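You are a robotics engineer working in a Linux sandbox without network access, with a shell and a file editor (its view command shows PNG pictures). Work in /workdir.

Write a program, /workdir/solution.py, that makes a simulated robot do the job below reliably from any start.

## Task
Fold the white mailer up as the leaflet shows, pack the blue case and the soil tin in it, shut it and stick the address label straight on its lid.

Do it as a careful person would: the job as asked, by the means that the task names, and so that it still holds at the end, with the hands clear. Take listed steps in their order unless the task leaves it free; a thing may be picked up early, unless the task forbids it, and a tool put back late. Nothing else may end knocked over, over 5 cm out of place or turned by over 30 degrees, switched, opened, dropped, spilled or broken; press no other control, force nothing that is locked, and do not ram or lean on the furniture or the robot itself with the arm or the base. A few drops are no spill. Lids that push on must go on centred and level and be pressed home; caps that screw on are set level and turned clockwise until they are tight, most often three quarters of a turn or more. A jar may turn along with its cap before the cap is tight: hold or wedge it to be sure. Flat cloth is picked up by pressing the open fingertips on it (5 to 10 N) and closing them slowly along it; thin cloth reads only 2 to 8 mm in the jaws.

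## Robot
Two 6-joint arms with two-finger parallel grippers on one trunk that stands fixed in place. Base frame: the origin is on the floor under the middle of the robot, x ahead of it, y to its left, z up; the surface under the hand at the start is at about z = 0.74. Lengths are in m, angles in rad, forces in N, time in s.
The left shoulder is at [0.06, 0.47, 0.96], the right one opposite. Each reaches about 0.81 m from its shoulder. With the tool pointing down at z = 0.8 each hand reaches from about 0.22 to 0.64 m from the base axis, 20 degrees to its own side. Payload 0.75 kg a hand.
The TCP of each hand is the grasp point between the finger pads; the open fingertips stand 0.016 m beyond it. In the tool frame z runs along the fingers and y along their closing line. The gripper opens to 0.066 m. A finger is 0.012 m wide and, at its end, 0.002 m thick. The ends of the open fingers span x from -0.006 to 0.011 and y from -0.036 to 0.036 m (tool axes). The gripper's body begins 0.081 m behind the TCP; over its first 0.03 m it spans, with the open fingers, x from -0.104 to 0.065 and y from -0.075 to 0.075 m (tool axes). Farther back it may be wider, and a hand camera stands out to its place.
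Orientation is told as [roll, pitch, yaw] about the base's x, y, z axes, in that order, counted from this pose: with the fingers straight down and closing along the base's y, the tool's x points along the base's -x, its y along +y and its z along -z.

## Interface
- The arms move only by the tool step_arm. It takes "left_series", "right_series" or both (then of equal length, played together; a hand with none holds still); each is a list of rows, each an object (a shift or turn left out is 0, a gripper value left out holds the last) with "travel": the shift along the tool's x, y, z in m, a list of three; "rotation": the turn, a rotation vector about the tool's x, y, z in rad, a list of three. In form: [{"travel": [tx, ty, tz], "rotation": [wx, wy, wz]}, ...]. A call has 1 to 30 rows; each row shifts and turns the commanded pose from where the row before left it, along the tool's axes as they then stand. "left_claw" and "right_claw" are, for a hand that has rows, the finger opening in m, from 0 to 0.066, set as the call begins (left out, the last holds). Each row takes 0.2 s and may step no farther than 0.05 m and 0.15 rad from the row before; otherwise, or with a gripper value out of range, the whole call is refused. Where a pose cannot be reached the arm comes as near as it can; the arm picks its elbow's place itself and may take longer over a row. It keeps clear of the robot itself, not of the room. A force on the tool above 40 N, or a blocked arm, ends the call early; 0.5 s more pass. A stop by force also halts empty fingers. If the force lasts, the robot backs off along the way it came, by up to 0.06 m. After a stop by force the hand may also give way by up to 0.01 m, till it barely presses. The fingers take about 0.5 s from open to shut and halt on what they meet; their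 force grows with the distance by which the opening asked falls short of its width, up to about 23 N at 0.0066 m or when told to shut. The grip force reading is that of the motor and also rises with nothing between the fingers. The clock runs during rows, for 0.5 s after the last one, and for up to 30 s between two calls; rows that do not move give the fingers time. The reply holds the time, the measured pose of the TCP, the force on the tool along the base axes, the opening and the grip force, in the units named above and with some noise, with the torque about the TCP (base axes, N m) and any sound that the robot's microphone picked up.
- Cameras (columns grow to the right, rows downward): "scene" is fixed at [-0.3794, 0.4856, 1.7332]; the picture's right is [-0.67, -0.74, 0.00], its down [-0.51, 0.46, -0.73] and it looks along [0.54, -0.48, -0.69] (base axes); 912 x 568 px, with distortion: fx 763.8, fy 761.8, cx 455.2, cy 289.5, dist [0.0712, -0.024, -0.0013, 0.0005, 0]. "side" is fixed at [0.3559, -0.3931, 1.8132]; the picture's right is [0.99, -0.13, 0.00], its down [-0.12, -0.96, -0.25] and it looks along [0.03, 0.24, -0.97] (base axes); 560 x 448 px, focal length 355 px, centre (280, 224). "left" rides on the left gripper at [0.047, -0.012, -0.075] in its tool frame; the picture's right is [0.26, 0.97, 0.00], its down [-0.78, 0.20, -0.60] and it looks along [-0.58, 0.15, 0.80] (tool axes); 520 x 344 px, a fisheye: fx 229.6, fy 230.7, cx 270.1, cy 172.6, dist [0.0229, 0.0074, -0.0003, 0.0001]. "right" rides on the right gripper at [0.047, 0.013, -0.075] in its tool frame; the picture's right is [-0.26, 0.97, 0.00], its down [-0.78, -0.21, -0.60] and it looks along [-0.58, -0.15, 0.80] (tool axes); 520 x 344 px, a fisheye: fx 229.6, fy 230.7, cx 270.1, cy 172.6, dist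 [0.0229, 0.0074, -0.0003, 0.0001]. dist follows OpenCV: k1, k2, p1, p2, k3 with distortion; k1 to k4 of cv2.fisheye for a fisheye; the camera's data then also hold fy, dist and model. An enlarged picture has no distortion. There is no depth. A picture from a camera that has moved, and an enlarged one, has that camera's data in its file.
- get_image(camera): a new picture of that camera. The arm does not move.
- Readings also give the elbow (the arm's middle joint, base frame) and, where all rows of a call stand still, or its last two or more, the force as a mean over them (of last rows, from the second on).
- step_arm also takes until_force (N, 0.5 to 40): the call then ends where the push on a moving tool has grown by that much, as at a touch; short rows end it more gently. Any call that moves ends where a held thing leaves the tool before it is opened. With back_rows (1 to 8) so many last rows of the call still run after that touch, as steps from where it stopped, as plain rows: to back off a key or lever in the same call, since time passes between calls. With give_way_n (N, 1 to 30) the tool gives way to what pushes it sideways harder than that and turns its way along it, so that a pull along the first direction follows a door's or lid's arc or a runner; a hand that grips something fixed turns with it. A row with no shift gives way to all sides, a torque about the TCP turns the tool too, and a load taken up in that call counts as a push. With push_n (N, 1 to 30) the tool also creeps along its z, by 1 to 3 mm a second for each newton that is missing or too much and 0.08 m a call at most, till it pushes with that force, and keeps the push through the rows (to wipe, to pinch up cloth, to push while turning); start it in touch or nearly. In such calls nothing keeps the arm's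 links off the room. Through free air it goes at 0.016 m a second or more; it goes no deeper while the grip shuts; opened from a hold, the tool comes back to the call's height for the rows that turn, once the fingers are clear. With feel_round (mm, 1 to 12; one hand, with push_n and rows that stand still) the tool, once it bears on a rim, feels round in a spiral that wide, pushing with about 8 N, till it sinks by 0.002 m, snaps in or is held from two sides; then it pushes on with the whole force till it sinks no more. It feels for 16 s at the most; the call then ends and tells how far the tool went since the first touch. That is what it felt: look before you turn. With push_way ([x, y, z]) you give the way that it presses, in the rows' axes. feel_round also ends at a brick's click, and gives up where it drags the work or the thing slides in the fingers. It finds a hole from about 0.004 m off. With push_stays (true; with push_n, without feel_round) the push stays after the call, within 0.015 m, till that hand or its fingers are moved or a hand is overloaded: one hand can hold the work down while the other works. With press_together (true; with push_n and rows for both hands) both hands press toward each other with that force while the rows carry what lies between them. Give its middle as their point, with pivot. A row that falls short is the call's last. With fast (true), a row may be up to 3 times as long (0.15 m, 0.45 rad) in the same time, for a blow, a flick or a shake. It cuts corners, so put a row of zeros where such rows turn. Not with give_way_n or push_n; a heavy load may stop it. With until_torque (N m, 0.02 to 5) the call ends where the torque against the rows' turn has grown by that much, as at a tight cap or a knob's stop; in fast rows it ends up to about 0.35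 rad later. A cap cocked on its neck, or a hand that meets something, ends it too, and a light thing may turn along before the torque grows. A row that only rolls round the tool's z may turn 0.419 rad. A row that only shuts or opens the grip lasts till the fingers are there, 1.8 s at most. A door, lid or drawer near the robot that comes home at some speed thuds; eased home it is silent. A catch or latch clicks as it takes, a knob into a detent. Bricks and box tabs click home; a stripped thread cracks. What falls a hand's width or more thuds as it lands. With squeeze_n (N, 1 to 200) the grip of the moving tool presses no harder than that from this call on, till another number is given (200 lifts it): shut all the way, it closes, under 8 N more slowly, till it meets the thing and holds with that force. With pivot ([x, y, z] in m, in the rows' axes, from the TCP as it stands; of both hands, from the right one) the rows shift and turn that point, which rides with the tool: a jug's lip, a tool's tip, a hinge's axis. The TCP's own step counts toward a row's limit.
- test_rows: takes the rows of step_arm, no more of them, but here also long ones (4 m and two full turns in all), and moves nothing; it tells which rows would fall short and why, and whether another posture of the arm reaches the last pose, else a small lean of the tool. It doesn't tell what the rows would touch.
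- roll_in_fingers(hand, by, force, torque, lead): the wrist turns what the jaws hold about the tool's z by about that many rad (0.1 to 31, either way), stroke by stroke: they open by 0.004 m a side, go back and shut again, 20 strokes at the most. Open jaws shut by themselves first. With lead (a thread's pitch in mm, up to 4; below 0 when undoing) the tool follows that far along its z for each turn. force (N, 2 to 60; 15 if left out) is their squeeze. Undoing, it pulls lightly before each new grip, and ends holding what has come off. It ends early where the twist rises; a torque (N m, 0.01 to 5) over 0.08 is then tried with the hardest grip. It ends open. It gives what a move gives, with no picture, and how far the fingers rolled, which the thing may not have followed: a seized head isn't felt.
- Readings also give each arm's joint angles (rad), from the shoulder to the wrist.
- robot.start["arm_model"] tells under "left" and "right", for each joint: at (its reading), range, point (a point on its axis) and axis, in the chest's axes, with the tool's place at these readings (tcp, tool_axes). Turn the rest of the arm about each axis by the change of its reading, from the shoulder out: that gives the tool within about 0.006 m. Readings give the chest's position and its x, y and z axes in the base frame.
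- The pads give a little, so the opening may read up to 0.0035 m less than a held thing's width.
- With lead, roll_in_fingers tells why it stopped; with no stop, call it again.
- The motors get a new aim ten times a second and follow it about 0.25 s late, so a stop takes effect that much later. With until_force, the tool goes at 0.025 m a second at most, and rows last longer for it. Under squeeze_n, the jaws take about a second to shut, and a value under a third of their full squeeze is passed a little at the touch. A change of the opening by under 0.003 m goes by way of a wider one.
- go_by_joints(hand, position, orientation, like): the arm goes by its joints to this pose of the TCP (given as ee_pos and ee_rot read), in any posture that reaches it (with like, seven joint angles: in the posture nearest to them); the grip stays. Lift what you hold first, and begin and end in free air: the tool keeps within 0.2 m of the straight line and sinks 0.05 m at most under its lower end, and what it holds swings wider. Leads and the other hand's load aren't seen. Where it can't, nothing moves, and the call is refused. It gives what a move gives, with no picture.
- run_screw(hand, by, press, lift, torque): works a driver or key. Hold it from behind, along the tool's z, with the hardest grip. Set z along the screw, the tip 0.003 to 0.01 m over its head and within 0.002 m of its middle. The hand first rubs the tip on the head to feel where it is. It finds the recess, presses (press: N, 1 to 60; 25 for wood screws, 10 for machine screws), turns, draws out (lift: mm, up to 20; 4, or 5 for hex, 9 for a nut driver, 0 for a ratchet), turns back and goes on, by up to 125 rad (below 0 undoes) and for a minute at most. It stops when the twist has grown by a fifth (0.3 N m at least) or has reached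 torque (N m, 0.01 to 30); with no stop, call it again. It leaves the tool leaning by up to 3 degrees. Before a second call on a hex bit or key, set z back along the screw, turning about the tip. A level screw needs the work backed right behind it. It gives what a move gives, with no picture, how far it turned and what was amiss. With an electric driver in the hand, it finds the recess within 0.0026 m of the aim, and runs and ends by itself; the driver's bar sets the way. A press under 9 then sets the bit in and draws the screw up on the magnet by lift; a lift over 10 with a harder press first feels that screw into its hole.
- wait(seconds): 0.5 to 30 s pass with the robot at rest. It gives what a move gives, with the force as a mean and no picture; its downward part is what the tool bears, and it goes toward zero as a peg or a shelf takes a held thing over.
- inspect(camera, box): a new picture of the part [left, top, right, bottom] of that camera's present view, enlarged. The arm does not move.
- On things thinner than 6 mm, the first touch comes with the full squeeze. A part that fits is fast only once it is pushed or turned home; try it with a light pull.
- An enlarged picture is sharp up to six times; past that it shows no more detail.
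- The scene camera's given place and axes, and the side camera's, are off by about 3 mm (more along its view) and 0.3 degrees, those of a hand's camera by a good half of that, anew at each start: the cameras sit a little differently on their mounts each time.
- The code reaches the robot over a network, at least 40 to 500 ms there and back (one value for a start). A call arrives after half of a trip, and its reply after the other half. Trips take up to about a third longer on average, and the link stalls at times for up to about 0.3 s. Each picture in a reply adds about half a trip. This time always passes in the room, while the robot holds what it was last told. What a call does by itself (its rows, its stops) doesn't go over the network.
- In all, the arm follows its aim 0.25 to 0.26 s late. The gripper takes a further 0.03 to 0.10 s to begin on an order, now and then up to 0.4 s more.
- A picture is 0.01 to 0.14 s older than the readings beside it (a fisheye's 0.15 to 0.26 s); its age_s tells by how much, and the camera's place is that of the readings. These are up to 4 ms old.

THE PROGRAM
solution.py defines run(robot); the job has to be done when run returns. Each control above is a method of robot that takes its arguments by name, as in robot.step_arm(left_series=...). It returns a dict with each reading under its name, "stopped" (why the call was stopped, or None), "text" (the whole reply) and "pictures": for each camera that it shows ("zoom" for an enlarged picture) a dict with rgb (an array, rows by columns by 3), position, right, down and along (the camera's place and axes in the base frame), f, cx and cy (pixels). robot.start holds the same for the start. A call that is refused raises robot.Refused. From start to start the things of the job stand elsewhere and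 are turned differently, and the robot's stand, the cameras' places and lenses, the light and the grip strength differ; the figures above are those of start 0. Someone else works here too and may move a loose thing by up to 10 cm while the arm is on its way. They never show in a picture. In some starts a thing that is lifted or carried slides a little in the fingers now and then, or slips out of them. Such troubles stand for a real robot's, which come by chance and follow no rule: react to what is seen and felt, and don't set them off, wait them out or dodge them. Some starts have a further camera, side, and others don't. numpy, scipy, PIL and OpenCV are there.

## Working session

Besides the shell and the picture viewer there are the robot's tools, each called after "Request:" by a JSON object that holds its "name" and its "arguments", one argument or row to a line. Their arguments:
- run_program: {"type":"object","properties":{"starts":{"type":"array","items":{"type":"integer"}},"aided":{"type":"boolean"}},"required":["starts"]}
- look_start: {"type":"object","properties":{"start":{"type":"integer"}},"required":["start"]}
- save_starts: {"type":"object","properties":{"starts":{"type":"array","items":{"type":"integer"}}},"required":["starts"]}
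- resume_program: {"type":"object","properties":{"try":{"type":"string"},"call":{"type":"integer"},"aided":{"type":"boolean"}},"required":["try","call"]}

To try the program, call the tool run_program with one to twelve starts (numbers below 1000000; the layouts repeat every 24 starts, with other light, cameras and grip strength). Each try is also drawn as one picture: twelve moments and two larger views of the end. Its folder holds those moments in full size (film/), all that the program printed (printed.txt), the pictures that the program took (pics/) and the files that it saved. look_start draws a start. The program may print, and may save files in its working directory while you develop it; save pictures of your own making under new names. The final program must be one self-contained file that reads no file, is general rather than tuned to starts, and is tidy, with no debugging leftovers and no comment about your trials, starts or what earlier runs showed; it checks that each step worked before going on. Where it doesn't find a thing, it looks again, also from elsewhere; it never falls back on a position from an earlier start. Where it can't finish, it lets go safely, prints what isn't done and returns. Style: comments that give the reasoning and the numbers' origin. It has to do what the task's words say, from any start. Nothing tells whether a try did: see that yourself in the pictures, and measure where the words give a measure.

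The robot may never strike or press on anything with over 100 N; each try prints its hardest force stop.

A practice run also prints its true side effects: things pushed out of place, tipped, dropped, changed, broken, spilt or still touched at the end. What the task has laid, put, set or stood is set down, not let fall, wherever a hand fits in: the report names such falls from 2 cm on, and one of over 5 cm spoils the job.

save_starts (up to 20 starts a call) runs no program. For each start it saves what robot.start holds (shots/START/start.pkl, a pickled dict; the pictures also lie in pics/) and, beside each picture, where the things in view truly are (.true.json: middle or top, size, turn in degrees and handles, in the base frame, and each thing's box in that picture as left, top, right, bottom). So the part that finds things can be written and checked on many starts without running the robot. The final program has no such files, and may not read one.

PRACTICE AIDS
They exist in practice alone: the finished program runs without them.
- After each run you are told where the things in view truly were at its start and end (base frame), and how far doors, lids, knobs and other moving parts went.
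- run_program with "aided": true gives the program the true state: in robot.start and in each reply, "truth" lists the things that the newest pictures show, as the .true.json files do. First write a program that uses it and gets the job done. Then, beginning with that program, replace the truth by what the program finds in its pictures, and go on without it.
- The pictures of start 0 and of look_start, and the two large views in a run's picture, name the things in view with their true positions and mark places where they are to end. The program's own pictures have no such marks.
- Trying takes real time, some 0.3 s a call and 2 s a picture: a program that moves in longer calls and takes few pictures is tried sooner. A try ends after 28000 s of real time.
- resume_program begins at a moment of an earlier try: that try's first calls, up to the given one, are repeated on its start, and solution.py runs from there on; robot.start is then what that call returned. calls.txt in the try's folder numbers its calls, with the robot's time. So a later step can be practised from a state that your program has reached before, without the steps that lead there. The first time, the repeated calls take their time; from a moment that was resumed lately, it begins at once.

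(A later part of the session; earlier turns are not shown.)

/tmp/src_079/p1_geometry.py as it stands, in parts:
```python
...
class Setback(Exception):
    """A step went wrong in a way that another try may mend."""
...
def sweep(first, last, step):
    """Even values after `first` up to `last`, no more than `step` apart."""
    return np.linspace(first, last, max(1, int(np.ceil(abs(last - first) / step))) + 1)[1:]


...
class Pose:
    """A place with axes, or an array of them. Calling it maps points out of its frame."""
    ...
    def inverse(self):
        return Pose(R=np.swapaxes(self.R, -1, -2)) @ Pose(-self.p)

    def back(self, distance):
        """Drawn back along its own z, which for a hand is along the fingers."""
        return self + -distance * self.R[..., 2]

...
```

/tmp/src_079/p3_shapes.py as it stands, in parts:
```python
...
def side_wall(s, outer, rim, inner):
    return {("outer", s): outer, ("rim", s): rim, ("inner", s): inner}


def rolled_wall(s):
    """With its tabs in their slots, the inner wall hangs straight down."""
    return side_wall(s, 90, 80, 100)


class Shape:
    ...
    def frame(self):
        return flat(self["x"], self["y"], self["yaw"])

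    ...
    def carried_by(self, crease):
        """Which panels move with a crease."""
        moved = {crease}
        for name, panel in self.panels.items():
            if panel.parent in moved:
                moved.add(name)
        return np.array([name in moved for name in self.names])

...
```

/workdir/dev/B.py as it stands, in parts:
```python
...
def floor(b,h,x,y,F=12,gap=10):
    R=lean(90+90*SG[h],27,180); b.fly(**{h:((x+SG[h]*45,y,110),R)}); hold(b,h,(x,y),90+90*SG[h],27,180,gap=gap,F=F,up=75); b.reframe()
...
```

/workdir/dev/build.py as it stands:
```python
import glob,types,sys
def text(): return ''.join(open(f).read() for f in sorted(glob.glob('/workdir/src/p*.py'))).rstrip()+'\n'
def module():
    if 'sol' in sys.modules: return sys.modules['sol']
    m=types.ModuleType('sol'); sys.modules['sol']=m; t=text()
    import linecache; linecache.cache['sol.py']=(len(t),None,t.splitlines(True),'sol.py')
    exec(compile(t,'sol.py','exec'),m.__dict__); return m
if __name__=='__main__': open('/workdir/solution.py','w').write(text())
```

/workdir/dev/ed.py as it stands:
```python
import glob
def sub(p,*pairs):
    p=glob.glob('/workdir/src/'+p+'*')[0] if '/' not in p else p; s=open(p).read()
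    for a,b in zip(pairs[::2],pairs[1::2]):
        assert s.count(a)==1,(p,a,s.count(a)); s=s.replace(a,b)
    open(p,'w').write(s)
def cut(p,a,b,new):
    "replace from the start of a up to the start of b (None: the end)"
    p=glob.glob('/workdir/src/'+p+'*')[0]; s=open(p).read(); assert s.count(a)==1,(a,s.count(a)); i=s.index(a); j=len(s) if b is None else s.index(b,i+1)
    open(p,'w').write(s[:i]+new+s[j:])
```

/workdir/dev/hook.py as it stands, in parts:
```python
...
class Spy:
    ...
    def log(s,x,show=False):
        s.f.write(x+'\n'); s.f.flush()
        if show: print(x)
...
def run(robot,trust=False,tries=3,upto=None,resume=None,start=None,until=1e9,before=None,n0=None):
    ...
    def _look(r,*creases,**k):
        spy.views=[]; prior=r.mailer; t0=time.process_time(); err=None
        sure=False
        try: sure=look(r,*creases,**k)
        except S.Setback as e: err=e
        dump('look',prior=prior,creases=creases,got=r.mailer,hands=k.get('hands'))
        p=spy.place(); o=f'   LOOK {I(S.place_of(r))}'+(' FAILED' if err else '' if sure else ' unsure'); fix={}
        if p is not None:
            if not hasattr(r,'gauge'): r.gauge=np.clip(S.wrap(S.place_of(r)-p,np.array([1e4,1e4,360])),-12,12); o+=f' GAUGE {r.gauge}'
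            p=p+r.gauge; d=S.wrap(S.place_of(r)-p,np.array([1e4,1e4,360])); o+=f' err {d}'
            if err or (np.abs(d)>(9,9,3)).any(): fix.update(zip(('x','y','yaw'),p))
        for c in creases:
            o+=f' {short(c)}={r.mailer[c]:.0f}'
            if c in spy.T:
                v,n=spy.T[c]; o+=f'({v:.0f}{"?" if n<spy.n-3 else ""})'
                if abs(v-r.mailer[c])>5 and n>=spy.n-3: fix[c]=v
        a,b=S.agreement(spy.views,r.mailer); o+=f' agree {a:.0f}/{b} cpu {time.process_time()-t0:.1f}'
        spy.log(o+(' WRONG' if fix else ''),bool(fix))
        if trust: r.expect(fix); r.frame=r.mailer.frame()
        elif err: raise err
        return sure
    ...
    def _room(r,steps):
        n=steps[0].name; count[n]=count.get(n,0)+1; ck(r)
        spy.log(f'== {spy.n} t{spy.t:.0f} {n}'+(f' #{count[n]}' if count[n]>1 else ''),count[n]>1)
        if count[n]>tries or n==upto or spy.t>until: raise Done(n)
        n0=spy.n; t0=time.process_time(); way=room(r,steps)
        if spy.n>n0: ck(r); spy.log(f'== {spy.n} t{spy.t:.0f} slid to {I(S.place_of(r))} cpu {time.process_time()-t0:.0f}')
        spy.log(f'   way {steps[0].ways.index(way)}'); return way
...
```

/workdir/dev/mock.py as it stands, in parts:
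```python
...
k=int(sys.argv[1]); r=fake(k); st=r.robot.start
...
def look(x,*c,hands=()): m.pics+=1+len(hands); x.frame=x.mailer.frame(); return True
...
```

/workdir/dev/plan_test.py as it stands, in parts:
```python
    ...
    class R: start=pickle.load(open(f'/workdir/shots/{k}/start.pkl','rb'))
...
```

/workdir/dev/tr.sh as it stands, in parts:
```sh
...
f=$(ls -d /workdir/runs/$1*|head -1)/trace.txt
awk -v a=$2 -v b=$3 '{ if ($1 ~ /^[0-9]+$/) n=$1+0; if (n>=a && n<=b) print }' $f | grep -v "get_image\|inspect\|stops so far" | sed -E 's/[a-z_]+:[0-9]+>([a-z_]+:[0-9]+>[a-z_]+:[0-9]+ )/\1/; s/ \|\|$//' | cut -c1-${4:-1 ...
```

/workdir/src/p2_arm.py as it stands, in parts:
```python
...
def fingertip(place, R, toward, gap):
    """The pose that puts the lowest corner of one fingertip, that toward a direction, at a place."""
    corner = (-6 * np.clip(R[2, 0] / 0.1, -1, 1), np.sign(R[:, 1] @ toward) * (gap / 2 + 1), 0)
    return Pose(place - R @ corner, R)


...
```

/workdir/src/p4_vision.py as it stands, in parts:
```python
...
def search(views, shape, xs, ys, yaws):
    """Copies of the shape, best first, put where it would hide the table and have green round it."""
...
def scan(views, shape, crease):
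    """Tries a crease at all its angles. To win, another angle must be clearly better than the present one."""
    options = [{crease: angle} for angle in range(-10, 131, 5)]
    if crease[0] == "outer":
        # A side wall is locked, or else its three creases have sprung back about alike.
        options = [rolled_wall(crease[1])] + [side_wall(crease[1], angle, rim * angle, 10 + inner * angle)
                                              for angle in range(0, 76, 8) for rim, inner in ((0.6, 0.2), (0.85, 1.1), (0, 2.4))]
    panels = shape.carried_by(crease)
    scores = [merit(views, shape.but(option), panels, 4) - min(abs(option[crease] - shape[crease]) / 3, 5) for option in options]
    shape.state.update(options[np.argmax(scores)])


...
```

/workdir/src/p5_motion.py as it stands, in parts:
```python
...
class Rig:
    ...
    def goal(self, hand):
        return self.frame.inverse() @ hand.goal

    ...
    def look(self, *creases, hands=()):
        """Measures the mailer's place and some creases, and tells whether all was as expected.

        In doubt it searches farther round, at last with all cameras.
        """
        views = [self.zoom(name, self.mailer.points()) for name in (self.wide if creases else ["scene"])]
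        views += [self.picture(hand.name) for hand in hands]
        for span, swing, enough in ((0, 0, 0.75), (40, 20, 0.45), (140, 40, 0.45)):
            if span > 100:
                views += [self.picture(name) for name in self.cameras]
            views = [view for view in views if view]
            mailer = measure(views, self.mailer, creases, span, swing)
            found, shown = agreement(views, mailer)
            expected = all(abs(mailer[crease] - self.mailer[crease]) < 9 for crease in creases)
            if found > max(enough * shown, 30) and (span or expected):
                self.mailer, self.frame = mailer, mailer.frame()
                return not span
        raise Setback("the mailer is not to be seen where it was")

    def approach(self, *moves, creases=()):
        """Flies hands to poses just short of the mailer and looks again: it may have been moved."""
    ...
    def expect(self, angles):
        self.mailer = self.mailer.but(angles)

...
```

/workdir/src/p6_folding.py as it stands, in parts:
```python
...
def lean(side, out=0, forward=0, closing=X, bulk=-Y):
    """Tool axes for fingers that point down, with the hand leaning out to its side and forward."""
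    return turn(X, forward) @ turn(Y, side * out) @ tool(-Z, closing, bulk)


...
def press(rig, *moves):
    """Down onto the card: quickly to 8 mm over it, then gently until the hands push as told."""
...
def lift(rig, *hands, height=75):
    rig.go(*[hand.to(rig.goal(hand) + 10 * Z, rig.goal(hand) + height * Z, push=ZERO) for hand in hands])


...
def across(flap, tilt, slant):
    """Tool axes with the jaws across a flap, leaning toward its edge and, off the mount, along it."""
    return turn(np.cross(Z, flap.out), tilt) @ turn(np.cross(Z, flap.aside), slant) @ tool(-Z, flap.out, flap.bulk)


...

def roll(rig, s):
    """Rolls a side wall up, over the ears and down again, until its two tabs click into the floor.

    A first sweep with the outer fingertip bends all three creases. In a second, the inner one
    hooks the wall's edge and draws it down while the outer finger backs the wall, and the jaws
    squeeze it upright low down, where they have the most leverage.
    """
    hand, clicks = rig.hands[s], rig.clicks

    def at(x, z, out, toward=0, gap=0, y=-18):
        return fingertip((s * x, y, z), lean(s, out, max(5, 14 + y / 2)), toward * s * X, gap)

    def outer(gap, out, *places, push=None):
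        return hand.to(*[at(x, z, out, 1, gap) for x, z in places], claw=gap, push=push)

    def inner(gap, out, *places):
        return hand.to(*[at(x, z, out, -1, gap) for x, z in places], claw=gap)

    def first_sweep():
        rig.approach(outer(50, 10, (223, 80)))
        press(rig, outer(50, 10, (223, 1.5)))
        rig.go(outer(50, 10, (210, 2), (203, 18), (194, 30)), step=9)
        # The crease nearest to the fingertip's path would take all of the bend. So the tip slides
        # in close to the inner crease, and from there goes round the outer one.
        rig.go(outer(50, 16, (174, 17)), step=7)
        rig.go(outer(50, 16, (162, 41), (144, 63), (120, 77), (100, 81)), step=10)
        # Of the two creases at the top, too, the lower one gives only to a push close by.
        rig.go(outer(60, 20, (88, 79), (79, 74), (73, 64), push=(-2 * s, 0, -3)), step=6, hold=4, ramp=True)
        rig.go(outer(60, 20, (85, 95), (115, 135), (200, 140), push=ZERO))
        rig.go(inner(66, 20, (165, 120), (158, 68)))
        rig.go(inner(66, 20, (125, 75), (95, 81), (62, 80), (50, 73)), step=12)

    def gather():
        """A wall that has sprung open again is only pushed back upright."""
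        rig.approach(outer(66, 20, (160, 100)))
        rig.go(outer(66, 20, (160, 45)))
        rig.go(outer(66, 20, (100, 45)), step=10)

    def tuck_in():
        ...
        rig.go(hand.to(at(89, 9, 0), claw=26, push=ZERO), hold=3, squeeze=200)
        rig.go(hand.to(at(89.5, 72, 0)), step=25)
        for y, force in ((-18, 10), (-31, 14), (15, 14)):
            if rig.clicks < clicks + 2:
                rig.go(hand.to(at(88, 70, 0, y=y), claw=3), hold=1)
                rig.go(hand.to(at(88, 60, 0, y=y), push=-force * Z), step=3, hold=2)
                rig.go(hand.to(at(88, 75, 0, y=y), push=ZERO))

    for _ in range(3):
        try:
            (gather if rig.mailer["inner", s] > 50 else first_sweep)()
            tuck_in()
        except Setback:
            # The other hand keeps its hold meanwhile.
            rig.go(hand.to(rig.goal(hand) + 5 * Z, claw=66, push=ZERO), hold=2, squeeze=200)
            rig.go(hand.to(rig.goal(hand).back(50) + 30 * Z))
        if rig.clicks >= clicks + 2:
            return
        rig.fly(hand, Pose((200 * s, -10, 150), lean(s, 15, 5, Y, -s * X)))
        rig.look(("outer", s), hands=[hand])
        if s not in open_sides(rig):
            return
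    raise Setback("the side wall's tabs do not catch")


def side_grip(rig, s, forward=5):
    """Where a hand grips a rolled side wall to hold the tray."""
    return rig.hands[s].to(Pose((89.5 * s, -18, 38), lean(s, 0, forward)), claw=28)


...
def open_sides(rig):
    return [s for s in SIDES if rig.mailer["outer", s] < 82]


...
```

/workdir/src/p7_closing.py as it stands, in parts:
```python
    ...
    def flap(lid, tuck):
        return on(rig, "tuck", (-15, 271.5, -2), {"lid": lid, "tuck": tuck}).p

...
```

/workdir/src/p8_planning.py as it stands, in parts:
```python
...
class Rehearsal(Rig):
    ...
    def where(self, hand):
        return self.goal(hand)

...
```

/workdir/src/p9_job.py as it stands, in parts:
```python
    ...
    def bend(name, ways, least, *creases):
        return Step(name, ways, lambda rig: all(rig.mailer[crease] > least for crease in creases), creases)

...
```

```bash
cd /workdir; for r in 083_start20 083_start14 083_start3 081_start1 081_start6 081_start13 081_start16; do echo $r; awk '/^== .*lift the front/{f=1} /^== .*fold the front wall/{f=0} f&&/prise|way|^==/' runs/$r/trace.txt | grep -v "fly\|arrive" | cut -c1-170; done
```

```text
083_start20
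== 155 t264 lift the front wall
   way 0
160 t272 prise:1096 |l -42 -87 6 e 0 1 1 F 0 0 0 g66.1 ||
161 t274 prise:1097 |l -44 -89 3 e -2 0 1 F -4 0 26 g65.8 ||
162 t276 prise:1098 |l -44 -86 3 e -2 -2 1 F -9 -3 26 g59.7 ||
163 t278 prise:1099 |l -43 -74 16 e -1 5 -3 F 3 -1 19 g41.8 ||
164 t279 prise:1101 |l -42 -76 22 e 0 3 0 F 1 1 -2 g49.9 ||
165 t282 prise:1102 |l -42 -90 55 e 0 -2 -1 F 4 1 0 g49.9 ||
== 171 t291 lift the front wall #2
   way 0
178 t302 prise:1096 |l -43 -88 5 e -1 0 -1 F 0 0 0 g64.1 ||
179 t304 prise:1097 |l -44 -89 3 e -2 0 2 F -8 -2 26 g63.8 ||
180 t306 prise:1098 |l -43 -87 3 e -1 -3 1 F -5 -1 26 g58.6 ||
181 t308 prise:1099 |l -43 -74 16 e -1 5 -3 F 3 0 19 g38.9 ||
182 t309 prise:1101 |l -43 -80 20 e -1 -1 -3 F 4 3 -2 g46.7 ||
183 t312 prise:1102 |l -42 -92 55 e 0 -4 -1 F 4 2 -1 g46.7 ||
== 189 t320 lift the front wall #3
083_start14
== 140 t211 lift the front wall
== 153 t237 slid to 400 -22 -90 cpu 7
   way 1
161 t252 prise:1096 |r 43 -88 5 e 1 0 0 F -1 0 1 g65.8 ||
162 t253 prise:1097 |r 45 -89 2 e 3 -1 1 F 7 -1 27 g65.5 ||
163 t255 prise:1098 |r 45 -87 3 e 3 -3 1 F 7 -5 29 g58.8 ||
164 t257 prise:1099 |r 44 -82 20 e 2 -3 1 F 4 -6 28 g55.1 || FW=34
165 t258 prise:1101 |r 43 -82 22 e 1 -3 0 F 3 -4 3 g62.4 || box 403 -23 -89 FW=9
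166 t260 prise:1102 |r 42 -91 54 e 0 -2 -2 F -4 3 -2 g62.9 || box 405 -23 -89
083_start3
== 154 t242 lift the front wall
   way 0
159 t249 prise:1096 |l -42 -89 6 e 0 -1 1 F 0 0 1 g65.9 ||
160 t250 prise:1097 |l -43 -90 2 e -1 -2 1 F -6 -2 24 g65.9 ||
161 t252 prise:1098 |l -43 -86 2 e -1 -3 0 F -6 -3 25 g58.4 ||
162 t254 prise:1099 |l -43 -82 19 e -1 -3 0 F -2 -5 24 g55.2 || FW=34
163 t255 prise:1101 |l -43 -77 22 e -1 2 0 F 0 0 -2 g63.2 || box 378 11 -82 FW=10
164 t257 prise:1102 |l -41 -92 56 e 1 -3 -1 F 4 1 -2 g63.2 ||
081_start1
== 159 t280 lift the front wall
   way 0
164 t288 prise:1065 |l -43 -89 5 e -1 -1 0 F 1 0 1 g66.0 ||
165 t290 prise:1066 |l -44 -90 1 e -2 -2 0 F -2 -1 29 g66.0 ||
166 t292 prise:1067 |l -44 -87 2 e -2 -3 0 F -9 -5 28 g58.7 ||
167 t294 prise:1068 |l -44 -82 19 e -2 -3 0 F -4 -6 27 g55.2 || box 382 -15 -91 FW=34
168 t296 prise:1070 |l -42 -81 21 e 0 -2 -1 F 3 2 -1 g62.8 || box 386 -16 -92 FW=10
169 t298 prise:1071 |l -41 -90 57 e 1 -2 1 F 4 2 -1 g62.8 ||
081_start6
== 144 t219 lift the front wall
   way 1
150 t227 prise:1065 |r 42 -89 5 e 0 -1 0 F 0 0 0 g65.6 ||
151 t228 prise:1066 |r 43 -90 1 e 1 -2 0 F 6 -7 26 g64.9 ||
152 t230 prise:1067 |r 43 -87 1 e 1 -3 0 F 6 -8 26 g58.1 ||
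153 t232 prise:1068 |r 43 -82 18 e 1 -3 -1 F 2 -7 25 g55.1 || FW=36
154 t233 prise:1070 |r 42 -83 21 e 0 -4 -2 F 0 -2 2 g62.6 || box 361 -13 -70 FW=12
155 t236 prise:1071 |r 40 -89 56 e -2 -1 -1 F -2 2 0 g63.2 ||
081_start13
== 167 t291 lift the front wall
== 192 t336 slid to 351 128 -110 cpu 4
   way 0
198 t345 prise:1065 |l -41 -88 6 e 1 0 0 F 1 -1 0 g65.9 ||
199 t347 prise:1066 |l -43 -90 2 e -1 -2 1 F -1 0 27 g65.9 ||
200 t348 prise:1067 |l -43 -88 2 e -1 -4 1 F -1 1 1 g65.7 ||
== 206 t358 lift the front wall #2
== 220 t385 slid to 350 128 -110 cpu 4
   way 0
225 t393 prise:1065 |l -42 -88 5 e 0 0 -1 F -1 0 0 g65.9 ||
226 t394 prise:1066 |l -43 -89 2 e -1 -1 1 F -2 -3 25 g65.5 ||
227 t397 prise:1067 |l -43 -86 2 e -1 -2 0 F -3 -6 27 g58.8 ||
228 t399 prise:1068 |l -42 -81 20 e 0 -2 1 F -2 -5 28 g56.7 || FW=37
229 t400 prise:1070 |l -40 -79 22 e 2 0 0 F 0 0 -1 g64.5 || box 356 124 -111 FW=12
230 t403 prise:1071 |l -41 -88 58 e 1 1 2 F 1 2 -2 g64.7 ||
081_start16
```

```bash
cd /workdir; ls -la --time-style=full-iso runs/083_start3 | head -30; sed -n 160,163p runs/083_start6/calls.txt | cut -c1-600; ls runs/083_start6/film; grep CAL runs/08[13]*/trace.txt
```

```text
total 78524
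drwxr-xr-x   4 agent agent    4096 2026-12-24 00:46:14.851082716 +0000 .
drwxr-xr-x 103 agent agent    4096 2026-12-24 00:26:22.479136264 +0000 ..
-rw-r--r--   1 agent agent    6604 1970-01-01 00:00:00.000000000 +0000 calls.txt
-rw-r--r--   1 agent agent 2958497 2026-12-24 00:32:48.475118929 +0000 ck105.pkl
-rw-r--r--   1 agent agent 2958539 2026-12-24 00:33:30.483117043 +0000 ck118.pkl
-rw-r--r--   1 agent agent 2958574 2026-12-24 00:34:10.147115262 +0000 ck131.pkl
-rw-r--r--   1 agent agent 2958545 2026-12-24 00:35:25.955111857 +0000 ck154.pkl
-rw-r--r--   1 agent agent 2958565 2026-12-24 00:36:05.183110095 +0000 ck167.pkl
-rw-r--r--   1 agent agent 2958558 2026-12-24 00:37:46.383105551 +0000 ck189.pkl
-rw-r--r--   1 agent agent 2958593 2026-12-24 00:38:59.647102260 +0000 ck210.pkl
-rw-r--r--   1 agent agent 2958562 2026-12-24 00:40:09.343099131 +0000 ck232.pkl
-rw-r--r--   1 agent agent 2958562 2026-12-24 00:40:57.535096966 +0000 ck246.pkl
-rw-r--r--   1 agent agent 2958452 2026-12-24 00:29:19.171128329 +0000 ck41.pkl
-rw-r--r--   1 agent agent 2958472 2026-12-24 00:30:04.543126291 +0000 ck56.pkl
-rw-r--r--   1 agent agent 2958507 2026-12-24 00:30:44.399124502 +0000 ck69.pkl
-rw-r--r--   1 agent agent 2958497 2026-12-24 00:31:56.891121246 +0000 ck92.pkl
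drwxr-xr-x   2 agent agent    4096 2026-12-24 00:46:14.815082718 +0000 film
-rw-r--r--   1 agent agent 1716386 1970-01-01 00:00:00.000000000 +0000 film.png
-rw-r--r--   1 agent agent 1045928 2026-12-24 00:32:42.171119212 +0000 look103.pkl
-rw-r--r--   1 agent agent 1061188 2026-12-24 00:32:55.407118618 +0000 look108.pkl
-rw-r--r--   1 agent agent 1139128 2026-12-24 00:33:30.415117046 +0000 look118.pkl
-rw-r--r--   1 agent agent 1063369 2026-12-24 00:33:37.567116725 +0000 look121.pkl
-rw-r--r--   1 agent agent 1143253 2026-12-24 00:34:10.011115268 +0000 look131.pkl
-rw-r--r--   1 agent agent 1312661 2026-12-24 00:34:30.487114348 +0000 look136.pkl
-rw-r--r--   1 agent agent 1142151 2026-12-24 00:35:25.887111860 +0000 look154.pkl
-rw-r--r--   1 agent agent 1073959 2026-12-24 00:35:35.723111418 +0000 look157.pkl
-rw-r--r--   1 agent agent 1142848 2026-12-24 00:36:05.087110100 +0000 look167.pkl
-rw-r--r--   1 agent agent 1301428 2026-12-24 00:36:19.991109430 +0000 look172.pkl
-rw-r--r--   1 agent agent 1141487 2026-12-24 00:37:46.287105555 +0000 look189.pkl
160 241.3 s step_arm
161 242.5 s step_arm
162 244.5 s step_arm
163 246.3 s step_arm
00_0s.png
01_13s.png
02_35s.png
03_61s.png
04_83s.png
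05_100s.png
06_126s.png
07_151s.png
08_177s.png
09_210s.png
10_247s.png
11_280s.png
runs/081_start1/trace.txt:   CAL right [ 0.1 -0.2  0.2  1.  -1.7  2.4] left [ 1.  -0.3  0.2 -1.3  1.4 -0.7]
runs/081_start13/trace.txt:   CAL right [ 1.  -0.1 -0.1 -2.1 -0.4 -0. ] left [-0.3 -0.1  0.2  0.7 -0.8  5.2]
runs/081_start16/trace.txt:   CAL right [-0.9  0.1  0.3 -0.2 -0.3  0.9] left [-0.6 -0.4  0.5  0.1 -3.5  2.3]
runs/081_start6/trace.txt:   CAL right [-0.6  0.4 -0.7  0.3  1.8 -0.9] left [-1.8 -0.2  0.8  3.8 -2.7  0.4]
runs/083_start14/trace.txt:   CAL right [-0.9  0.  -0.2  3.1  0.1  1.2] left [-0.9  0.8 -0.9  3.7  1.6  2.6]
runs/083_start20/trace.txt:   CAL right [-1.2 -0.1 -0.2  2.2  2.1 -2.6] left [ 0.1 -0.4  0.5 -1.5 -1.1 -0.4]
runs/083_start3/trace.txt:   CAL right [ 1.8 -0.1  0.4 -3.3 -1.1 -1.6] left [-0.2  0.4 -0.4  1.9  2.2  1.3]
runs/083_start6/trace.txt:   CAL right [-0.5  0.6 -0.9  0.3  1.9 -0.8] left [-1.8 -0.1  0.7  3.9 -2.6  0.3]
```

```bash
cd /workdir; awk '/^== .*roll one/{f=1} f' runs/083_start14/trace.txt | grep -v "get_image\|inspect" | sed -E 's/[a-z_]+:[0-9]+>([a-z_]+:[0-9]+>[a-z_]+:[0-9]+ )/\1/; s/ \|\|$//; s/roll_first:[0-9]+>//' | cut -c1-200 | head -70
```

```text
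== 235 t378 roll one side wall
   way 1
236 t387 approach:1006>fly:923 |l -70 12 103 e -38 12 15 F -2 -3 0 g0.0
237 t389 approach:1006>fly:923 |l -30 1 90 e 2 1 1 F -3 -2 0 g0.0
238 t395 approach:1006>fly:923 |r 99 104 91 e -1 0 3 F 2 -2 0 g35.9
   LOOK 407 -20 -90 err [ 0.8 -0.2  0.3] agree 287/349 cpu 0.4
242 t397 approach:1010>arrive:893 |r 100 104 88 e -1 0 0 F 3 -5 0 g35.9 |l -32 -1 87 e 0 -1 -2 F 1 0 2 g0.0
243 t398 approach:1010>arrive:897 |l -31 -1 89 e 1 -1 0 F -3 -3 1 g0.0
244 t400 raise_back:1195>press:1048 |l -32 -1 12 e 0 -1 0 F 1 1 1 g0.0
245 t401 raise_back:1195>press:1049 |l -35 -2 3 e -3 -2 -1 F -5 -4 28 g0.0
246 t402 grasp:1062>arrive:893 |r 94 97 38 e -1 0 0 F -1 1 1 g35.9 |l -35 -2 3 e -3 -2 -1 F -5 -5 29 g0.0
247 t404 raise_back:1196>grasp:1063 |r 94 96 36 e 0 -1 -3 F -4 6 1 g1.8 |l -35 -2 3 e -3 -2 -1 F -5 -4 28 g0.0 || rBE=83
248 t405 raise_back:1202>crank:1190 |r 96 88 43 e 2 -1 -3 F -3 8 -4 g1.8 |l -35 -2 3 e -3 -2 0 F -8 -10 26 g0.0 || BW=12
249 t407 raise_back:1202>crank:1190 |r 98 60 51 e 4 0 -4 F -3 7 -3 g1.8 |l -33 -1 3 e -1 -1 0 F -5 -8 24 g0.0 || box 407 -25 -91 BW=44
250 t409 raise_back:1200 |r 98 59 52 e 4 -1 -4 F 1 4 -6 g2.3 |l -33 -1 3 e -1 -1 0 F -5 -8 25 g0.0
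251 t410 raise_back:1202>crank:1190 |r 99 42 49 e 4 1 -3 F 1 5 -1 g2.3 |l -33 -1 3 e -1 -1 0 F -7 -11 25 g0.0 || BW=60
252 t412 raise_back:1202>crank:1190 |r 98 25 40 e 4 0 -3 F 4 1 5 g2.6 |l -33 -1 3 e -1 -1 0 F -3 -5 30 g0.0 || BW=78
   LOOK 406 -23 -92 err [ 0.3 -1.1  0.3] BW=78(79) agree 253/286 cpu 0.5
255 t414 raise_back:1210 |r 97 19 35 e 3 -3 -5 F -4 8 -1 g2.3 |l -35 -3 3 e 0 -2 0 F 1 -4 27 g0.0 || box 406 -26 -93 BW=86
   LOOK 405 -24 -93 err [ 0.2 -0.9  0.1] BW=86(86) agree 255/287 cpu 0.5
258 t416 raise_back:1213 |r 96 21 34 e 0 -2 -1 F -4 7 2 g1.8 |l -36 -2 3 e 0 -2 0 F 0 -5 26 g0.0
259 t418 raise_back:1215 |r 95 21 33 e -1 -2 -1 F 3 -2 8 g1.8 |l -166 -14 84 e -1 1 0 F 3 2 -1 g0.0 || lFE=84
260 t420 raise_back:1218 |r 86 20 33 e -2 -2 -1 F 1 -1 8 g1.8 || BW=88 rBE=94
   LOOK 405 -23 -93 err [ 0.3 -0.7  0.3] BW=88(88) agree 283/336 cpu 0.5
263 t422 raise_back:1225>tip_back:1230 |r 87 21 35 e -2 -2 -2 F 2 -3 9 g1.8 || BW=86
   LOOK 405 -22 -93 err [ 0.3 -0.6  0.3] BW=86(86) agree 289/338 cpu 0.5
266 t424 approach:1006>fly:923 |r 87 21 35 e -2 -2 -2 F 1 -2 8 g1.8 |l -198 -13 83 e -1 0 -2 F -1 -3 1 g49.9
   LOOK 405 -23 -93 err [ 0.4 -1.1  0.4] agree 230/278 cpu 0.4
269 t426 approach:1010>arrive:893 |r 87 21 35 e -2 -2 -2 F 1 -3 7 g1.8 |l -198 -13 84 e 0 0 -1 F -3 -3 0 g49.9
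270 t427 first_sweep:1254>press:1048 |r 87 21 35 e -2 -2 -2 F 0 -2 7 g1.8 |l -195 -14 14 e 2 -1 0 F 0 1 1 g49.9
271 t428 first_sweep:1254>press:1049 |r 87 21 35 e -2 -2 -2 F 1 -3 8 g1.8 |l -197 -13 7 e 0 0 0 F 1 1 2 g49.9
272 t430 roll:1290>first_sweep:1255 |r 88 22 35 e -1 -2 -2 F 1 -2 8 g1.8 |l -176 -10 34 e -7 3 -1 F -4 -2 -2 g50.4 || lO=2 lR=10 lI=27
273 t431 roll:1290>first_sweep:1258 |r 96 29 35 e 7 6 -2 F 3 -1 9 g1.8 |l -160 -8 23 e -11 5 -2 F -6 -1 5 g51.0 || box 410 -38 -91 lO=-0 lI=29 rBE=98
274 t434 roll:1290>first_sweep:1259 |r 95 29 34 e 7 6 -2 F 3 0 8 g1.8 |l -79 -10 89 e -4 4 0 F -5 -3 1 g50.2 || box 408 -39 -89 lO=67 lR=8 lI=22
275 t437 roll:1290>first_sweep:1261 |r 95 29 34 e 6 6 -2 F 2 0 8 g1.8 |l -48 -15 71 e -4 -2 -4 F -7 -3 4 g61.1 || box 402 -43 -86 lO=90 lBE=91 lR=2 lFE=90 lI=14 rBE=103
276 t439 roll:1290>first_sweep:1262 |r 95 29 34 e 6 6 -2 F 2 0 8 g1.8 |l -171 -13 150 e 0 0 -1 F 3 3 1 g60.1
277 t441 roll:1290>first_sweep:1263 |r 95 29 34 e 6 5 -2 F 2 -1 8 g1.8 |l -189 -13 56 e 1 -1 0 F 0 1 0 g66.0 || lO=45
278 t444 roll:1290>first_sweep:1264 |r 95 29 34 e 6 5 -2 F 2 0 8 g1.8 |l -88 -7 63 e -6 5 1 F -6 -3 3 g65.5 || lO=90 lR=35 lI=29
279 t445 roll:1291>tuck_in:1274 |r 95 29 34 e 6 5 -2 F 2 1 7 g1.8 |l -79 -6 55 e -5 6 4 F -8 -3 5 g58.5 || lR=58 lFE=92 lI=32
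280 t446 roll:1291>tuck_in:1274 |r 95 29 34 e 6 5 -2 F 2 0 9 g1.8 |l -73 -6 49 e 1 7 8 F -3 -1 5 g52.5 || lR=75 lFE=94 lI=36
281 t447 roll:1291>tuck_in:1274 |r 95 29 34 e 6 5 -2 F 2 -1 9 g1.8 |l -70 -14 37 e 8 -1 6 F -1 -3 4 g43.9 || lO=88 lR=79 lFE=89 lI=61
282 t448 roll:1291>tuck_in:1274 |r 94 28 34 e 5 5 -3 F 1 -2 8 g1.8 |l -74 -13 24 e 5 0 4 F -2 -2 3 g38.2 || box 402 -41 -86 lI=80
283 t449 roll:1291>tuck_in:1274 |r 94 28 34 e 5 5 -3 F 2 -1 8 g1.8 |l -77 -14 15 e 5 -1 3 F 3 0 2 g32.5 || lI=92
284 t451 roll:1291>tuck_in:1275 |r 88 23 34 e -1 0 -3 F 0 -1 7 g1.8 |l -85 -10 15 e 3 2 1 F 8 5 -2 g8.6 || box 402 -30 -89 lO=90 lR=70 lI=110 rBE=98
285 t452 roll:1291>tuck_in:1278 |r 87 22 34 e -2 -1 -3 F -1 -2 7 g1.8 |l -86 -11 15 e 2 1 1 F 7 5 -3 g9.1
286 t454 roll:1291>tuck_in:1279 |r 87 22 34 e -2 -1 -3 F 0 -2 7 g1.8 |l -86 -13 3 e 3 -1 -5 F 7 4 16 g9.1 || lR=72 lI=108
287 t456 roll:1291>tuck_in:1280 |r 87 22 34 e -2 -1 -3 F 1 -3 7 g1.8 |l -92 -10 8 e -3 3 -1 F 0 0 -2 g26.0 || box 402 -29 -89
288 t457 roll:1291>tuck_in:1281 |r 87 22 34 e -2 -1 -3 F -1 -2 7 g1.8 |l -89 -13 71 e 0 0 -1 F -1 0 -1 g26.0
289 t458 roll:1291>tuck_in:1284 |r 87 22 34 e -2 -1 -3 F 0 -2 8 g1.8 |l -87 -14 71 e 1 -1 1 F -2 -2 1 g2.1
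290 t460 roll:1291>tuck_in:1285 |r 87 22 34 e -2 -1 -3 F 0 -1 6 g1.8 |l -89 -15 61 e -1 -3 1 F 1 -1 18 g1.6 || lR=76 lI=104
291 t461 roll:1291>tuck_in:1286 |r 87 22 34 e -2 -1 -3 F 1 -3 8 g1.8 |l -89 -12 75 e -1 0 -1 F -1 -1 -1 g2.1
292 t462 roll:1291>tuck_in:1284 |r 87 22 34 e -2 -1 -3 F 0 -2 7 g1.8 |l -87 -28 69 e 1 -2 -1 F 3 4 -1 g2.1
293 t464 roll:1291>tuck_in:1285 |r 87 22 33 e -1 -1 -3 F -1 -1 6 g1.8 |l -89 -31 61 e -1 -5 0 F -2 -4 24 g1.8 || BW=88 lFE=91
294 t465 roll:1291>tuck_in:1286 |r 87 22 33 e -2 -1 -3 F 0 -2 9 g1.8 |l -88 -27 76 e 0 -1 0 F -1 -1 -2 g2.1
295 t466 roll:1291>tuck_in:1284 |r 87 22 33 e -2 -1 -3 F 1 -3 8 g1.8 |l -88 21 74 e 0 0 1 F 1 0 1 g2.1
296 t468 roll:1291>tuck_in:1285 |r 87 22 33 e -1 -1 -3 F 0 -1 6 g1.8 |l -88 17 63 e 0 -3 0 F -4 -1 24 g1.6 || lR=81 lI=98
   >> heard: click, click
297 t469 roll:1291>tuck_in:1286 |r 87 22 33 e -2 -1 -3 F 1 -2 9 g1.8 |l -88 21 77 e 0 0 -1 F 0 -1 -2 g2.1
298 t470 let_go:1316 |r 92 24 34 e 3 1 -2 F -3 2 -1 g27.8 || rBE=88
299 t472 let_go:1317 |r 89 0 90 e 1 0 -1 F -3 1 -2 g27.8
300 t474 withdraw:966>fly:923 |r 210 1 170 e 0 1 0 F -3 1 -1 g27.8 || BW=84 FW=84
301 t476 withdraw:966>fly:923 |l -210 20 170 e 0 0 0 F 2 2 -1 g2.1
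   LOOK 402 -26 -89 unsure err [ 0.6 -0.4  0.1] BW=83(84) rO=-1(0) lO=89(90) agree 232/332 cpu 2.9
304 t483 review:1986>fly:923 |r 210 -2 180 e 0 0 0 F 1 -1 0 g27.8
305 t487 review:1986>fly:923 |l -211 3 179 e -1 1 -1 F -2 -3 0 g2.1
Traceback (most recent call last):
  File "/workdir/dev/hook.py", line 125, in run
    S.run(spy)
    ~~~~~^^^^^
  File "sol.py", line 2027, in run
```

```bash
cd /workdir; cat > dev/st.sh <<'EOF'
#!/bin/bash
# st.sh run 'from-regex' ['to-regex'] [lines] : trace between step headers, idle hand dropped
awk -v a="$2" -v b="${3:-zzzz}" '/^==/{ if (f && $0 ~ b) exit; if ($0 ~ a) f=1 } f' /workdir/runs/$1/trace.txt | grep -v "get_image\|inspect" | python3 -c "
import sys,re
last={}
for l in sys.stdin:
    l=l.rstrip()
    l=re.sub(r'^(\d+ t\d+ )(?:\S+>)*(\S+>\S+ )',r'\1\2',l); l=re.sub(r':\d+>','>',l)
    for h in 'rl':
        m=re.search(r' \|'+h+r' (\S+) (\S+) (\S+) e \S+ \S+ \S+ F (\S+) (\S+) (\S+) g(\S+)',l)
        if m:
            v=list(map(float,m.groups()))
            if h in last and l.count(' |r ')+l.count(' |l ')>1 and all(abs(a-b)<=t for a,b,t in zip(v,last[h],(1,1,1,5,5,5,1))): l=l.replace(m[0],'')
            else: last[h]=v
    print(re.sub(r' \|\|$','',l)[:210])
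" | head -${4:-200}
EOF
chmod +x dev/st.sh; dev/st.sh 083_start3 'roll one' '' 75
```

```text
== 232 t374 roll one side wall
233 t388 approach>fly:923 |r 93 90 100 e 0 0 2 F 4 -5 0 g27.8
   LOOK 377 11 -81 err [-0.4  0.4  0. ] agree 273/298 cpu 0.3
236 t389 approach>arrive:893 |r 92 91 100 e -1 1 1 F 1 -1 1 g27.8
237 t390 approach>arrive:897 |r 92 90 99 e -1 0 0 F 3 -4 0 g27.8
238 t392 grasp>arrive:893 |r 95 87 34 e 2 -3 -5 F -1 1 0 g27.8
239 t393 grasp>arrive:897 |r 93 91 41 e 0 1 2 F 0 0 -1 g27.8
240 t394 slide>grasp:1063 |r 93 91 41 e -1 1 2 F -2 2 5 g1.9 || box 380 6 -81 rBE=89
241 t396 slide>arrive:893 |r 136 72 41 e -1 0 1 F -3 5 -1 g1.9 || box 381 -25 -90
242 t397 slide>let_go:1316 |r 139 72 39 e 1 -1 0 F -1 1 1 g27.8 || rBE=86
243 t398 slide>let_go:1317 |r 137 75 101 e 0 2 1 F -1 0 -2 g27.8
   LOOK 378 -22 -90 err [0.1 0.8 0.1] agree 269/292 cpu 0.3
246 t401 withdraw>fly:923 |r 210 20 172 e 0 0 2 F -2 4 -1 g27.8
== 246 t401 slid to 378 -22 -90 cpu 8
   way 1
247 t408 approach>fly:923 |l -83 10 108 e -51 10 20 F -3 -2 0 g0.0
248 t411 approach>fly:923 |l -30 1 89 e 2 1 1 F -4 -2 0 g0.0
249 t413 approach>fly:923 |r 100 105 88 e -1 1 0 F 3 -5 0 g35.8
   LOOK 378 -23 -90 err [-0.   0.3  0. ] agree 315/343 cpu 0.4
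253 t415 approach>arrive:893 |r 100 103 86 e 0 -1 -2 F -4 5 -1 g35.8 |l -31 1 89 e 1 1 0 F 2 3 -1 g0.0
254 t416 approach>arrive:897 |r 100 103 86 e 0 -1 -2 F -3 5 -1 g35.8
255 t417 approach>arrive:897 |r 101 104 88 e 0 0 0 F -2 4 -1 g35.8
256 t418 raise_back>press:1048 |l -32 -2 12 e 0 -2 0 F 1 0 1 g0.0
257 t420 raise_back>press:1049 |l -36 -4 4 e -4 -4 0 F -8 -5 31 g0.0
258 t421 grasp>arrive:893 |r 96 97 39 e 1 0 0 F 1 0 1 g35.8
259 t422 raise_back>grasp:1063 |r 95 97 38 e 0 0 -1 F -1 1 0 g1.9 || rBE=82
260 t423 raise_back>crank:1190 |r 96 89 45 e 1 0 -1 F 0 6 -2 g1.9 |l -35 -3 3 e -3 -3 0 F -11 -12 29 g0.0 || BW=12
261 t426 raise_back>crank:1190 |r 98 60 54 e 3 0 -1 F 0 6 0 g1.9 || box 382 -26 -91 BW=45
262 t427 roll_first>raise_back:1200 |r 96 60 54 e 1 0 -1 F 4 0 5 g2.4 || rBE=85
263 t429 raise_back>crank:1190 |r 97 42 51 e 2 1 0 F 3 5 0 g2.6 || BW=60
264 t430 raise_back>crank:1190 |r 96 25 40 e 2 0 -3 F 4 1 8 g2.7 |l -34 -1 4 e -2 -1 0 F -7 -9 28 g0.0 || BW=78
   LOOK 380 -25 -91 err [ 0.5  0.3 -0.1] BW=79(79) agree 284/316 cpu 0.6
267 t432 roll_first>raise_back:1210 |r 95 20 36 e 1 -2 -4 F 2 4 2 g2.6 |l -36 -4 4 e -2 -2 0 F -7 -11 28 g0.0 || BW=85
   LOOK 380 -25 -91 err [ 0.4  0.3 -0. ] BW=84(85) agree 281/317 cpu 0.7
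270 t435 roll_first>raise_back:1213 |r 95 19 35 e 1 -1 -1 F -5 9 1 g1.9
271 t437 roll_first>raise_back:1215 |r 90 14 36 e -4 -6 0 F 2 -1 1 g1.9 |l -167 -17 81 e -2 1 -2 F 2 2 -1 g0.0 || box 379 -21 -92 rBE=82
272 t438 roll_first>raise_back:1218 |r 83 17 35 e -3 -3 -1 F 3 -4 12 g1.9 || box 384 -22 -94 rBE=94
   LOOK 381 -20 -93 err [0.2 0.6 0. ] BW=86(86) agree 315/356 cpu 0.5
275 t441 approach>fly:923 |r 87 19 35 e -4 -3 -1 F 4 -3 13 g1.9 |l -199 -13 83 e -1 0 -2 F -2 -1 0 g49.8
   LOOK 381 -21 -93 err [-0.2 -0.3  0.2] agree 251/293 cpu 0.3
278 t442 approach>arrive:893 |l -197 -12 86 e 1 2 1 F -1 0 -2 g49.8
279 t443 approach>arrive:897 |l -196 -13 85 e 1 1 0 F 1 3 -2 g49.8
280 t444 first_sweep>press:1048 |l -200 -15 14 e -3 -2 0 F 1 0 2 g49.8
281 t445 first_sweep>press:1049 |l -197 -15 6 e 1 -2 0 F -1 -2 2 g49.8
282 t447 roll>first_sweep:1255 |l -180 -12 32 e -11 1 -3 F -7 -2 0 g50.6 || lR=9 lI=27 BW=86
283 t449 roll>first_sweep:1258 |r 99 29 33 e 9 7 -3 F 8 0 10 g2.1 |l -169 -9 19 e -20 5 -6 F -10 -3 5 g51.4 || box 393 -39 -92 lR=2 lI=19 BW=89 rBE=99
284 t452 roll>first_sweep:1259 |l -80 -10 88 e -5 3 0 F -3 -2 2 g49.9 || box 391 -40 -91 lO=44 lR=15 lI=61
285 t454 roll>first_sweep:1261 |l -45 -14 74 e -1 0 -1 F -3 -1 2 g60.2 || box 389 -39 -90 lO=57 lR=12 lI=104
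286 t456 roll>first_sweep:1262 |r 97 28 32 e 7 6 -5 F 4 1 8 g1.9 |l -174 -13 151 e -3 0 0 F 1 3 0 g59.8 || lI=53 BW=91
287 t458 roll>first_sweep:1263 |l -190 -13 56 e 0 -1 -1 F 2 1 2 g65.9 || lO=25 lR=1
288 t461 roll>first_sweep:1264 |l -83 -9 63 e -1 3 1 F -3 -2 2 g65.8 || box 387 -38 -89 lO=69 lR=8 lI=92
289 t462 roll>tuck_in:1274 |l -76 -10 52 e -1 2 1 F -3 -2 1 g57.8 || lR=10 lI=106
290 t463 roll>tuck_in:1274 |l -69 -9 51 e 6 3 10 F -1 -1 6 g52.2 || lO=74 lFE=98
291 t464 roll>tuck_in:1274 |r 95 27 31 e 5 5 -5 F 3 2 6 g1.9 |l -64 -9 49 e 14 4 18 F 2 0 12 g46.1 || lO=83 lR=5 lI=111 lBE=89 lFE=111
292 t465 roll>tuck_in:1274 |l -60 -8 48 e 19 4 27 F 0 -3 19 g43.8 || lO=89 lR=-0 lI=116 lFE=121
293 t466 roll>tuck_in:1274 |l -60 -8 47 e 22 5 34 F 2 -4 32 g41.1 || lR=-5 lI=121
294 t468 roll>tuck_in:1275 |l -64 -8 47 e 24 5 34 F 6 1 16 g38.6 || box 387 -36 -89 lI=123 lFE=116
295 t469 roll>tuck_in:1278 |l -64 -8 46 e 24 5 33 F 6 -1 22 g38.6 || lR=-1 lI=121 lFE=114
296 t471 roll>tuck_in:1279 |l -67 -8 42 e 22 5 35 F -2 0 2 g39.0 || lO=85 lR=6 lI=123 lFE=89
   >> stopped in row 6 (left hand): the force on the tool passed its limit at 45 N (the readings are from after the stop); the commanded pose is now the measured one
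297 t472 roll_first>roll:1294 |l -63 -6 59 e 4 2 12 F 1 0 -2 g65.9 || tilt1 lO=78 lR=1 lI=71
298 t473 roll_first>roll:1295 |l -66 -15 141 e 4 0 15 F 2 1 -1 g65.9
299 t477 roll>fly:923 |l -197 -10 161 e 3 0 11 F 3 3 -1 g65.9
300 t478 fly>take_aim:931 |r 94 26 31 e 4 4 -5 F -1 0 0 g1.9 |l -200 -11 160 e 0 -1 10 F 0 0 0 g65.9
   LOOK 381 -21 -93 FAILED err [-3.  12.7 -4.5] lO=90(78?) agree 96/835 cpu 8.0 WRONG
308 t488 roll_first>let_go:1316 |r 82 20 44 e 3 8 8 F -3 1 -2 g27.8 || box 391 -35 -89 tilt25 lFE=86 BW=44 rBE=86
309 t489 roll_first>let_go:1317 |r 80 -5 98 e 4 8 8 F -3 2 -1 g27.8 || box 362 -31 -100 tilt44 lO=48 FW=76
310 t492 withdraw>fly:923 |r 215 -8 178 e 5 5 8 F -2 1 -1 g27.8 || box 366 -32 -100 tilt44 lBE=86
   LOOK 384 -33 -89 FAILED err [21.1 -3.4 11. ] BW=84(44?) rO=0(1) lO=90(48) agree 56/902 cpu 12.4 WRONG
317 t508 review>fly:923 |r 208 40 184 e 1 4 4 F 2 -2 -1 g27.8 || tilt44
318 t510 review>fly:923 |l -208 -38 179 e -1 -2 -1 F -1 -2 -1 g65.9 || tilt44
Traceback (most recent call last):
  File "/workdir/dev/hook.py", line 125, in run
    S.run(spy)
    ~~~~~^^^^^
```

```bash
cd /workdir; cat > /tmp/e5.py <<'EOF'
import sys; sys.path.insert(0,'/workdir/dev')
from ed import *
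cut('p6','def roll(rig, s):','    def at(x, z, out','''def roll(rig, s):
    """Rolls a side wall up, over the ears and down again, until its two tabs click into the floor.

    A first sweep with the outer fingertip bends the creases. In a second, the inner one draws the
    wall's edge down while the outer finger backs the wall, and the jaws squeeze it upright low
    down, where they have the most leverage. The other hand holds the tray.
    """
    hand, other, clicks = rig.hands[s], rig.hands[-s], rig.clicks
    holding_down = rig.frame.R.T @ other.push

''')
cut('p6','    def first_sweep():','    def gather():','''    def first_sweep():
        rig.approach(outer(50, 10, (223, 80)))
        press(rig, outer(50, 10, (223, 1.5)))
        # The wall's edge clings to the finger, which carries it round the lowest crease.
        rig.go(outer(50, 10, (209, 2), (202, 23), (191, 50), (172, 74), (148, 92), (120, 103)), step=11)
        rig.go(outer(60, 20, (104, 94), (93, 83)), step=8)
        # Of the two creases at the top, the one that prising has softened would take all of the
        # bend. A push 15 mm above it has half as much leverage again on the other.
        for places, inward, down in (([(82, 80)], 5, 0), ([(72, 76), (64, 67)], 2, 3)):
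            rig.go(outer(60, 20, *places, push=(-inward * s, 0, -down)), other.to(push=holding_down + 0.8 * inward * s * X),
                   step=4, hold=2, ramp=True)
        rig.go(outer(60, 20, (80, 95), (115, 135), (215, 140), push=ZERO), other.to(push=holding_down))
        rig.expect(side_wall(s, 48, 40, 20))

    def second_sweep():
        rig.go(inner(66, 20, (165, 125), (158, 68)))
        rig.go(inner(66, 20, (125, 75), (95, 81), (62, 80), (50, 73)), step=12)

''')
cut('p6','    for _ in range(3):\n        try:','def side_grip(','''    for _ in range(3):
        try:
            if rig.mailer["outer", s] < 25:
                first_sweep()
            (second_sweep if rig.mailer["inner", s] < 42 else gather)()
            tuck_in()
        except Setback:
            # The other hand keeps its hold meanwhile.
            rig.go(hand.to(rig.goal(hand) + 5 * Z, claw=66, push=ZERO), other.to(push=holding_down), hold=2, squeeze=200)
            rig.go(hand.to(rig.goal(hand).back(50) + 30 * Z))
        if rig.clicks >= clicks + 2:
            return
        rig.fly(hand, Pose((200 * s, -10, 150), lean(s, 15, 5, Y, -s * X)))
        rig.look(("outer", s), ("inner", s), hands=[hand])
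        if s not in open_sides(rig):
            return
        rig.fly(hand, at(200, 140, 20))
    raise Setback("the side wall's tabs do not catch")


''')
cut('p4','        # A side wall is locked','    panels = shape.carried_by(crease)','''        # A side wall is locked, or else each of its two upper creases has been bent or has not.
        options = [rolled_wall(crease[1]), side_wall(crease[1], 0, 0, 10)]
        options += [side_wall(crease[1], angle, rim, inner) for angle in range(15, 80, 10) for rim in (0, 40) for inner in (15, 60)]
''')
sub('p5','(0, 0, 0.75)','(0, 0, 0.68)')
sub('/workdir/dev/hook.py',"hands=k.get('hands'))","hands=[h.name for h in k.get('hands',())])","and n>=spy.n-3: fix[c]=v","and n>=spy.n-(12 if err else 4): fix[c]=v")
EOF
python /tmp/e5.py; cat > solution.py <<'EOF'
import sys; sys.path.insert(0,'/workdir/dev')
import hook, numpy as np
S=hook.S; from functools import partial
Z=S.Z; orig=S.prise
def trial(rig,side,flap,tilt,press,pinch,top):
    hand=rig.hands[side]; heel=flap.hinge+(flap.length-63)*flap.out+1.5*Z
    at=lambda gap,raised=0:S.fingertip(heel,S.across(flap,tilt-raised,0),-flap.out,gap)
    pressing=partial(hand.to,push=-press*Z,contact=at(62).inverse()(heel))
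    def st():
        w=rig.where(hand); return f'tilt {np.degrees(np.arcsin(-w.R[:,2]@flap.out)):.2f} y {w.p[1]:.1f} z {w.p[2]:.2f} g {hand.gap:.1f}'
    rig.go(hand.to(at(66)+5*Z,claw=66,push=S.ZERO),step=12,hold=1,squeeze=200)
    rig.go(pressing(at(66)),step=2,hold=1); a=st()
    rig.go(pressing(at(57),claw=40),step=2,hold=4,squeeze=pinch); b=st()
    rig.go(pressing(*[at(57,r) for r in S.sweep(0,top,6)])); fw=rig.robot.T.get('front',(np.nan,0))
    rig.robot.log(f'TRIAL {tilt} {press} {pinch} | {a} | {b} | {st()} FW {fw[0] if fw[1]==rig.robot.n else None}')
    ok=hand.gap>50 and fw[0]>3
    rig.go(hand.to(at(60,top)+3*Z,claw=66,push=S.ZERO),hold=1,squeeze=200)
    return ok
def prise(rig,side,flap,**k):
    if flap.name=='front' and not isinstance(rig,S.Rehearsal) and rig.attempt==0:
        hand=rig.hands[side]; heel=flap.hinge+(flap.length-63)*flap.out+1.5*Z
        rig.approach(hand.to(S.fingertip(heel,S.across(flap,2.8,0),-flap.out,66)+40*Z,claw=66))
        for a in [(t,17,12) for t in (1.6,2.2,2.8,3.4,4,5)]+[(t,p,q) for p,q in ((17,8),(21,15),(12,10)) for t in (2.8,3.6)]:
            try: trial(rig,side,flap,*a,8)
            except S.Setback as e: rig.robot.log(f'TRIAL {a} {e}'); rig.go(hand.to(rig.goal(hand)+15*Z,claw=66,push=S.ZERO),hold=2); rig.fly(hand,S.fingertip(heel,S.across(flap,2.8,0),-flap.out,66)+40*Z)
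        S.lift(rig,hand,height=35)
    orig(rig,side,flap,**k)
S.prise=prise
def run(robot): hook.run(robot,trust=True,tries=4 ,until=1300)
EOF
python - <<'EOF'
import sys; sys.path.insert(0,'/workdir/dev')
from ed import *
sub('/workdir/dev/hook.py',"if count[n]>tries or","if count[n]>(max(tries,4) if n.startswith('lift') else tries) or")
sub('/workdir/solution.py','tries=4 ,','tries=2,')
EOF
python dev/mock.py 3 | sed -n 9,22p
```

```text
116 t259 pics 35 fold the left front ear [410.  30. -90.]
131 t292 pics 39 fold the right front ear [410.  30. -90.]
146 t327 pics 43 roll one side wall [410.  30. -90.]
196 t428 pics 53 roll the other side wall [410.  30. -90.]
       roll_first:1333>raise_back:1215 hands 11
       roll_first:1335>roll:1296>first_sweep:1262 hands 7
       roll_first:1335>roll:1298>tuck_in:1279 right body-card 1
       roll_first:1335>roll:1298>tuck_in:1279 hands 11
       roll_first:1335>roll:1298>tuck_in:1280 right body-card 1
243 t515 pics 64 pack the case [420. -10. -80.]
       roll_second:1348>roll:1298>tuck_in:1279 left body-card 1
       roll_second:1348>roll:1298>tuck_in:1280 left body-card 1
259 t556 pics 73 pack the tin [420. -10. -80.]
       set_down:1430>press:1048 right body-card 11
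```

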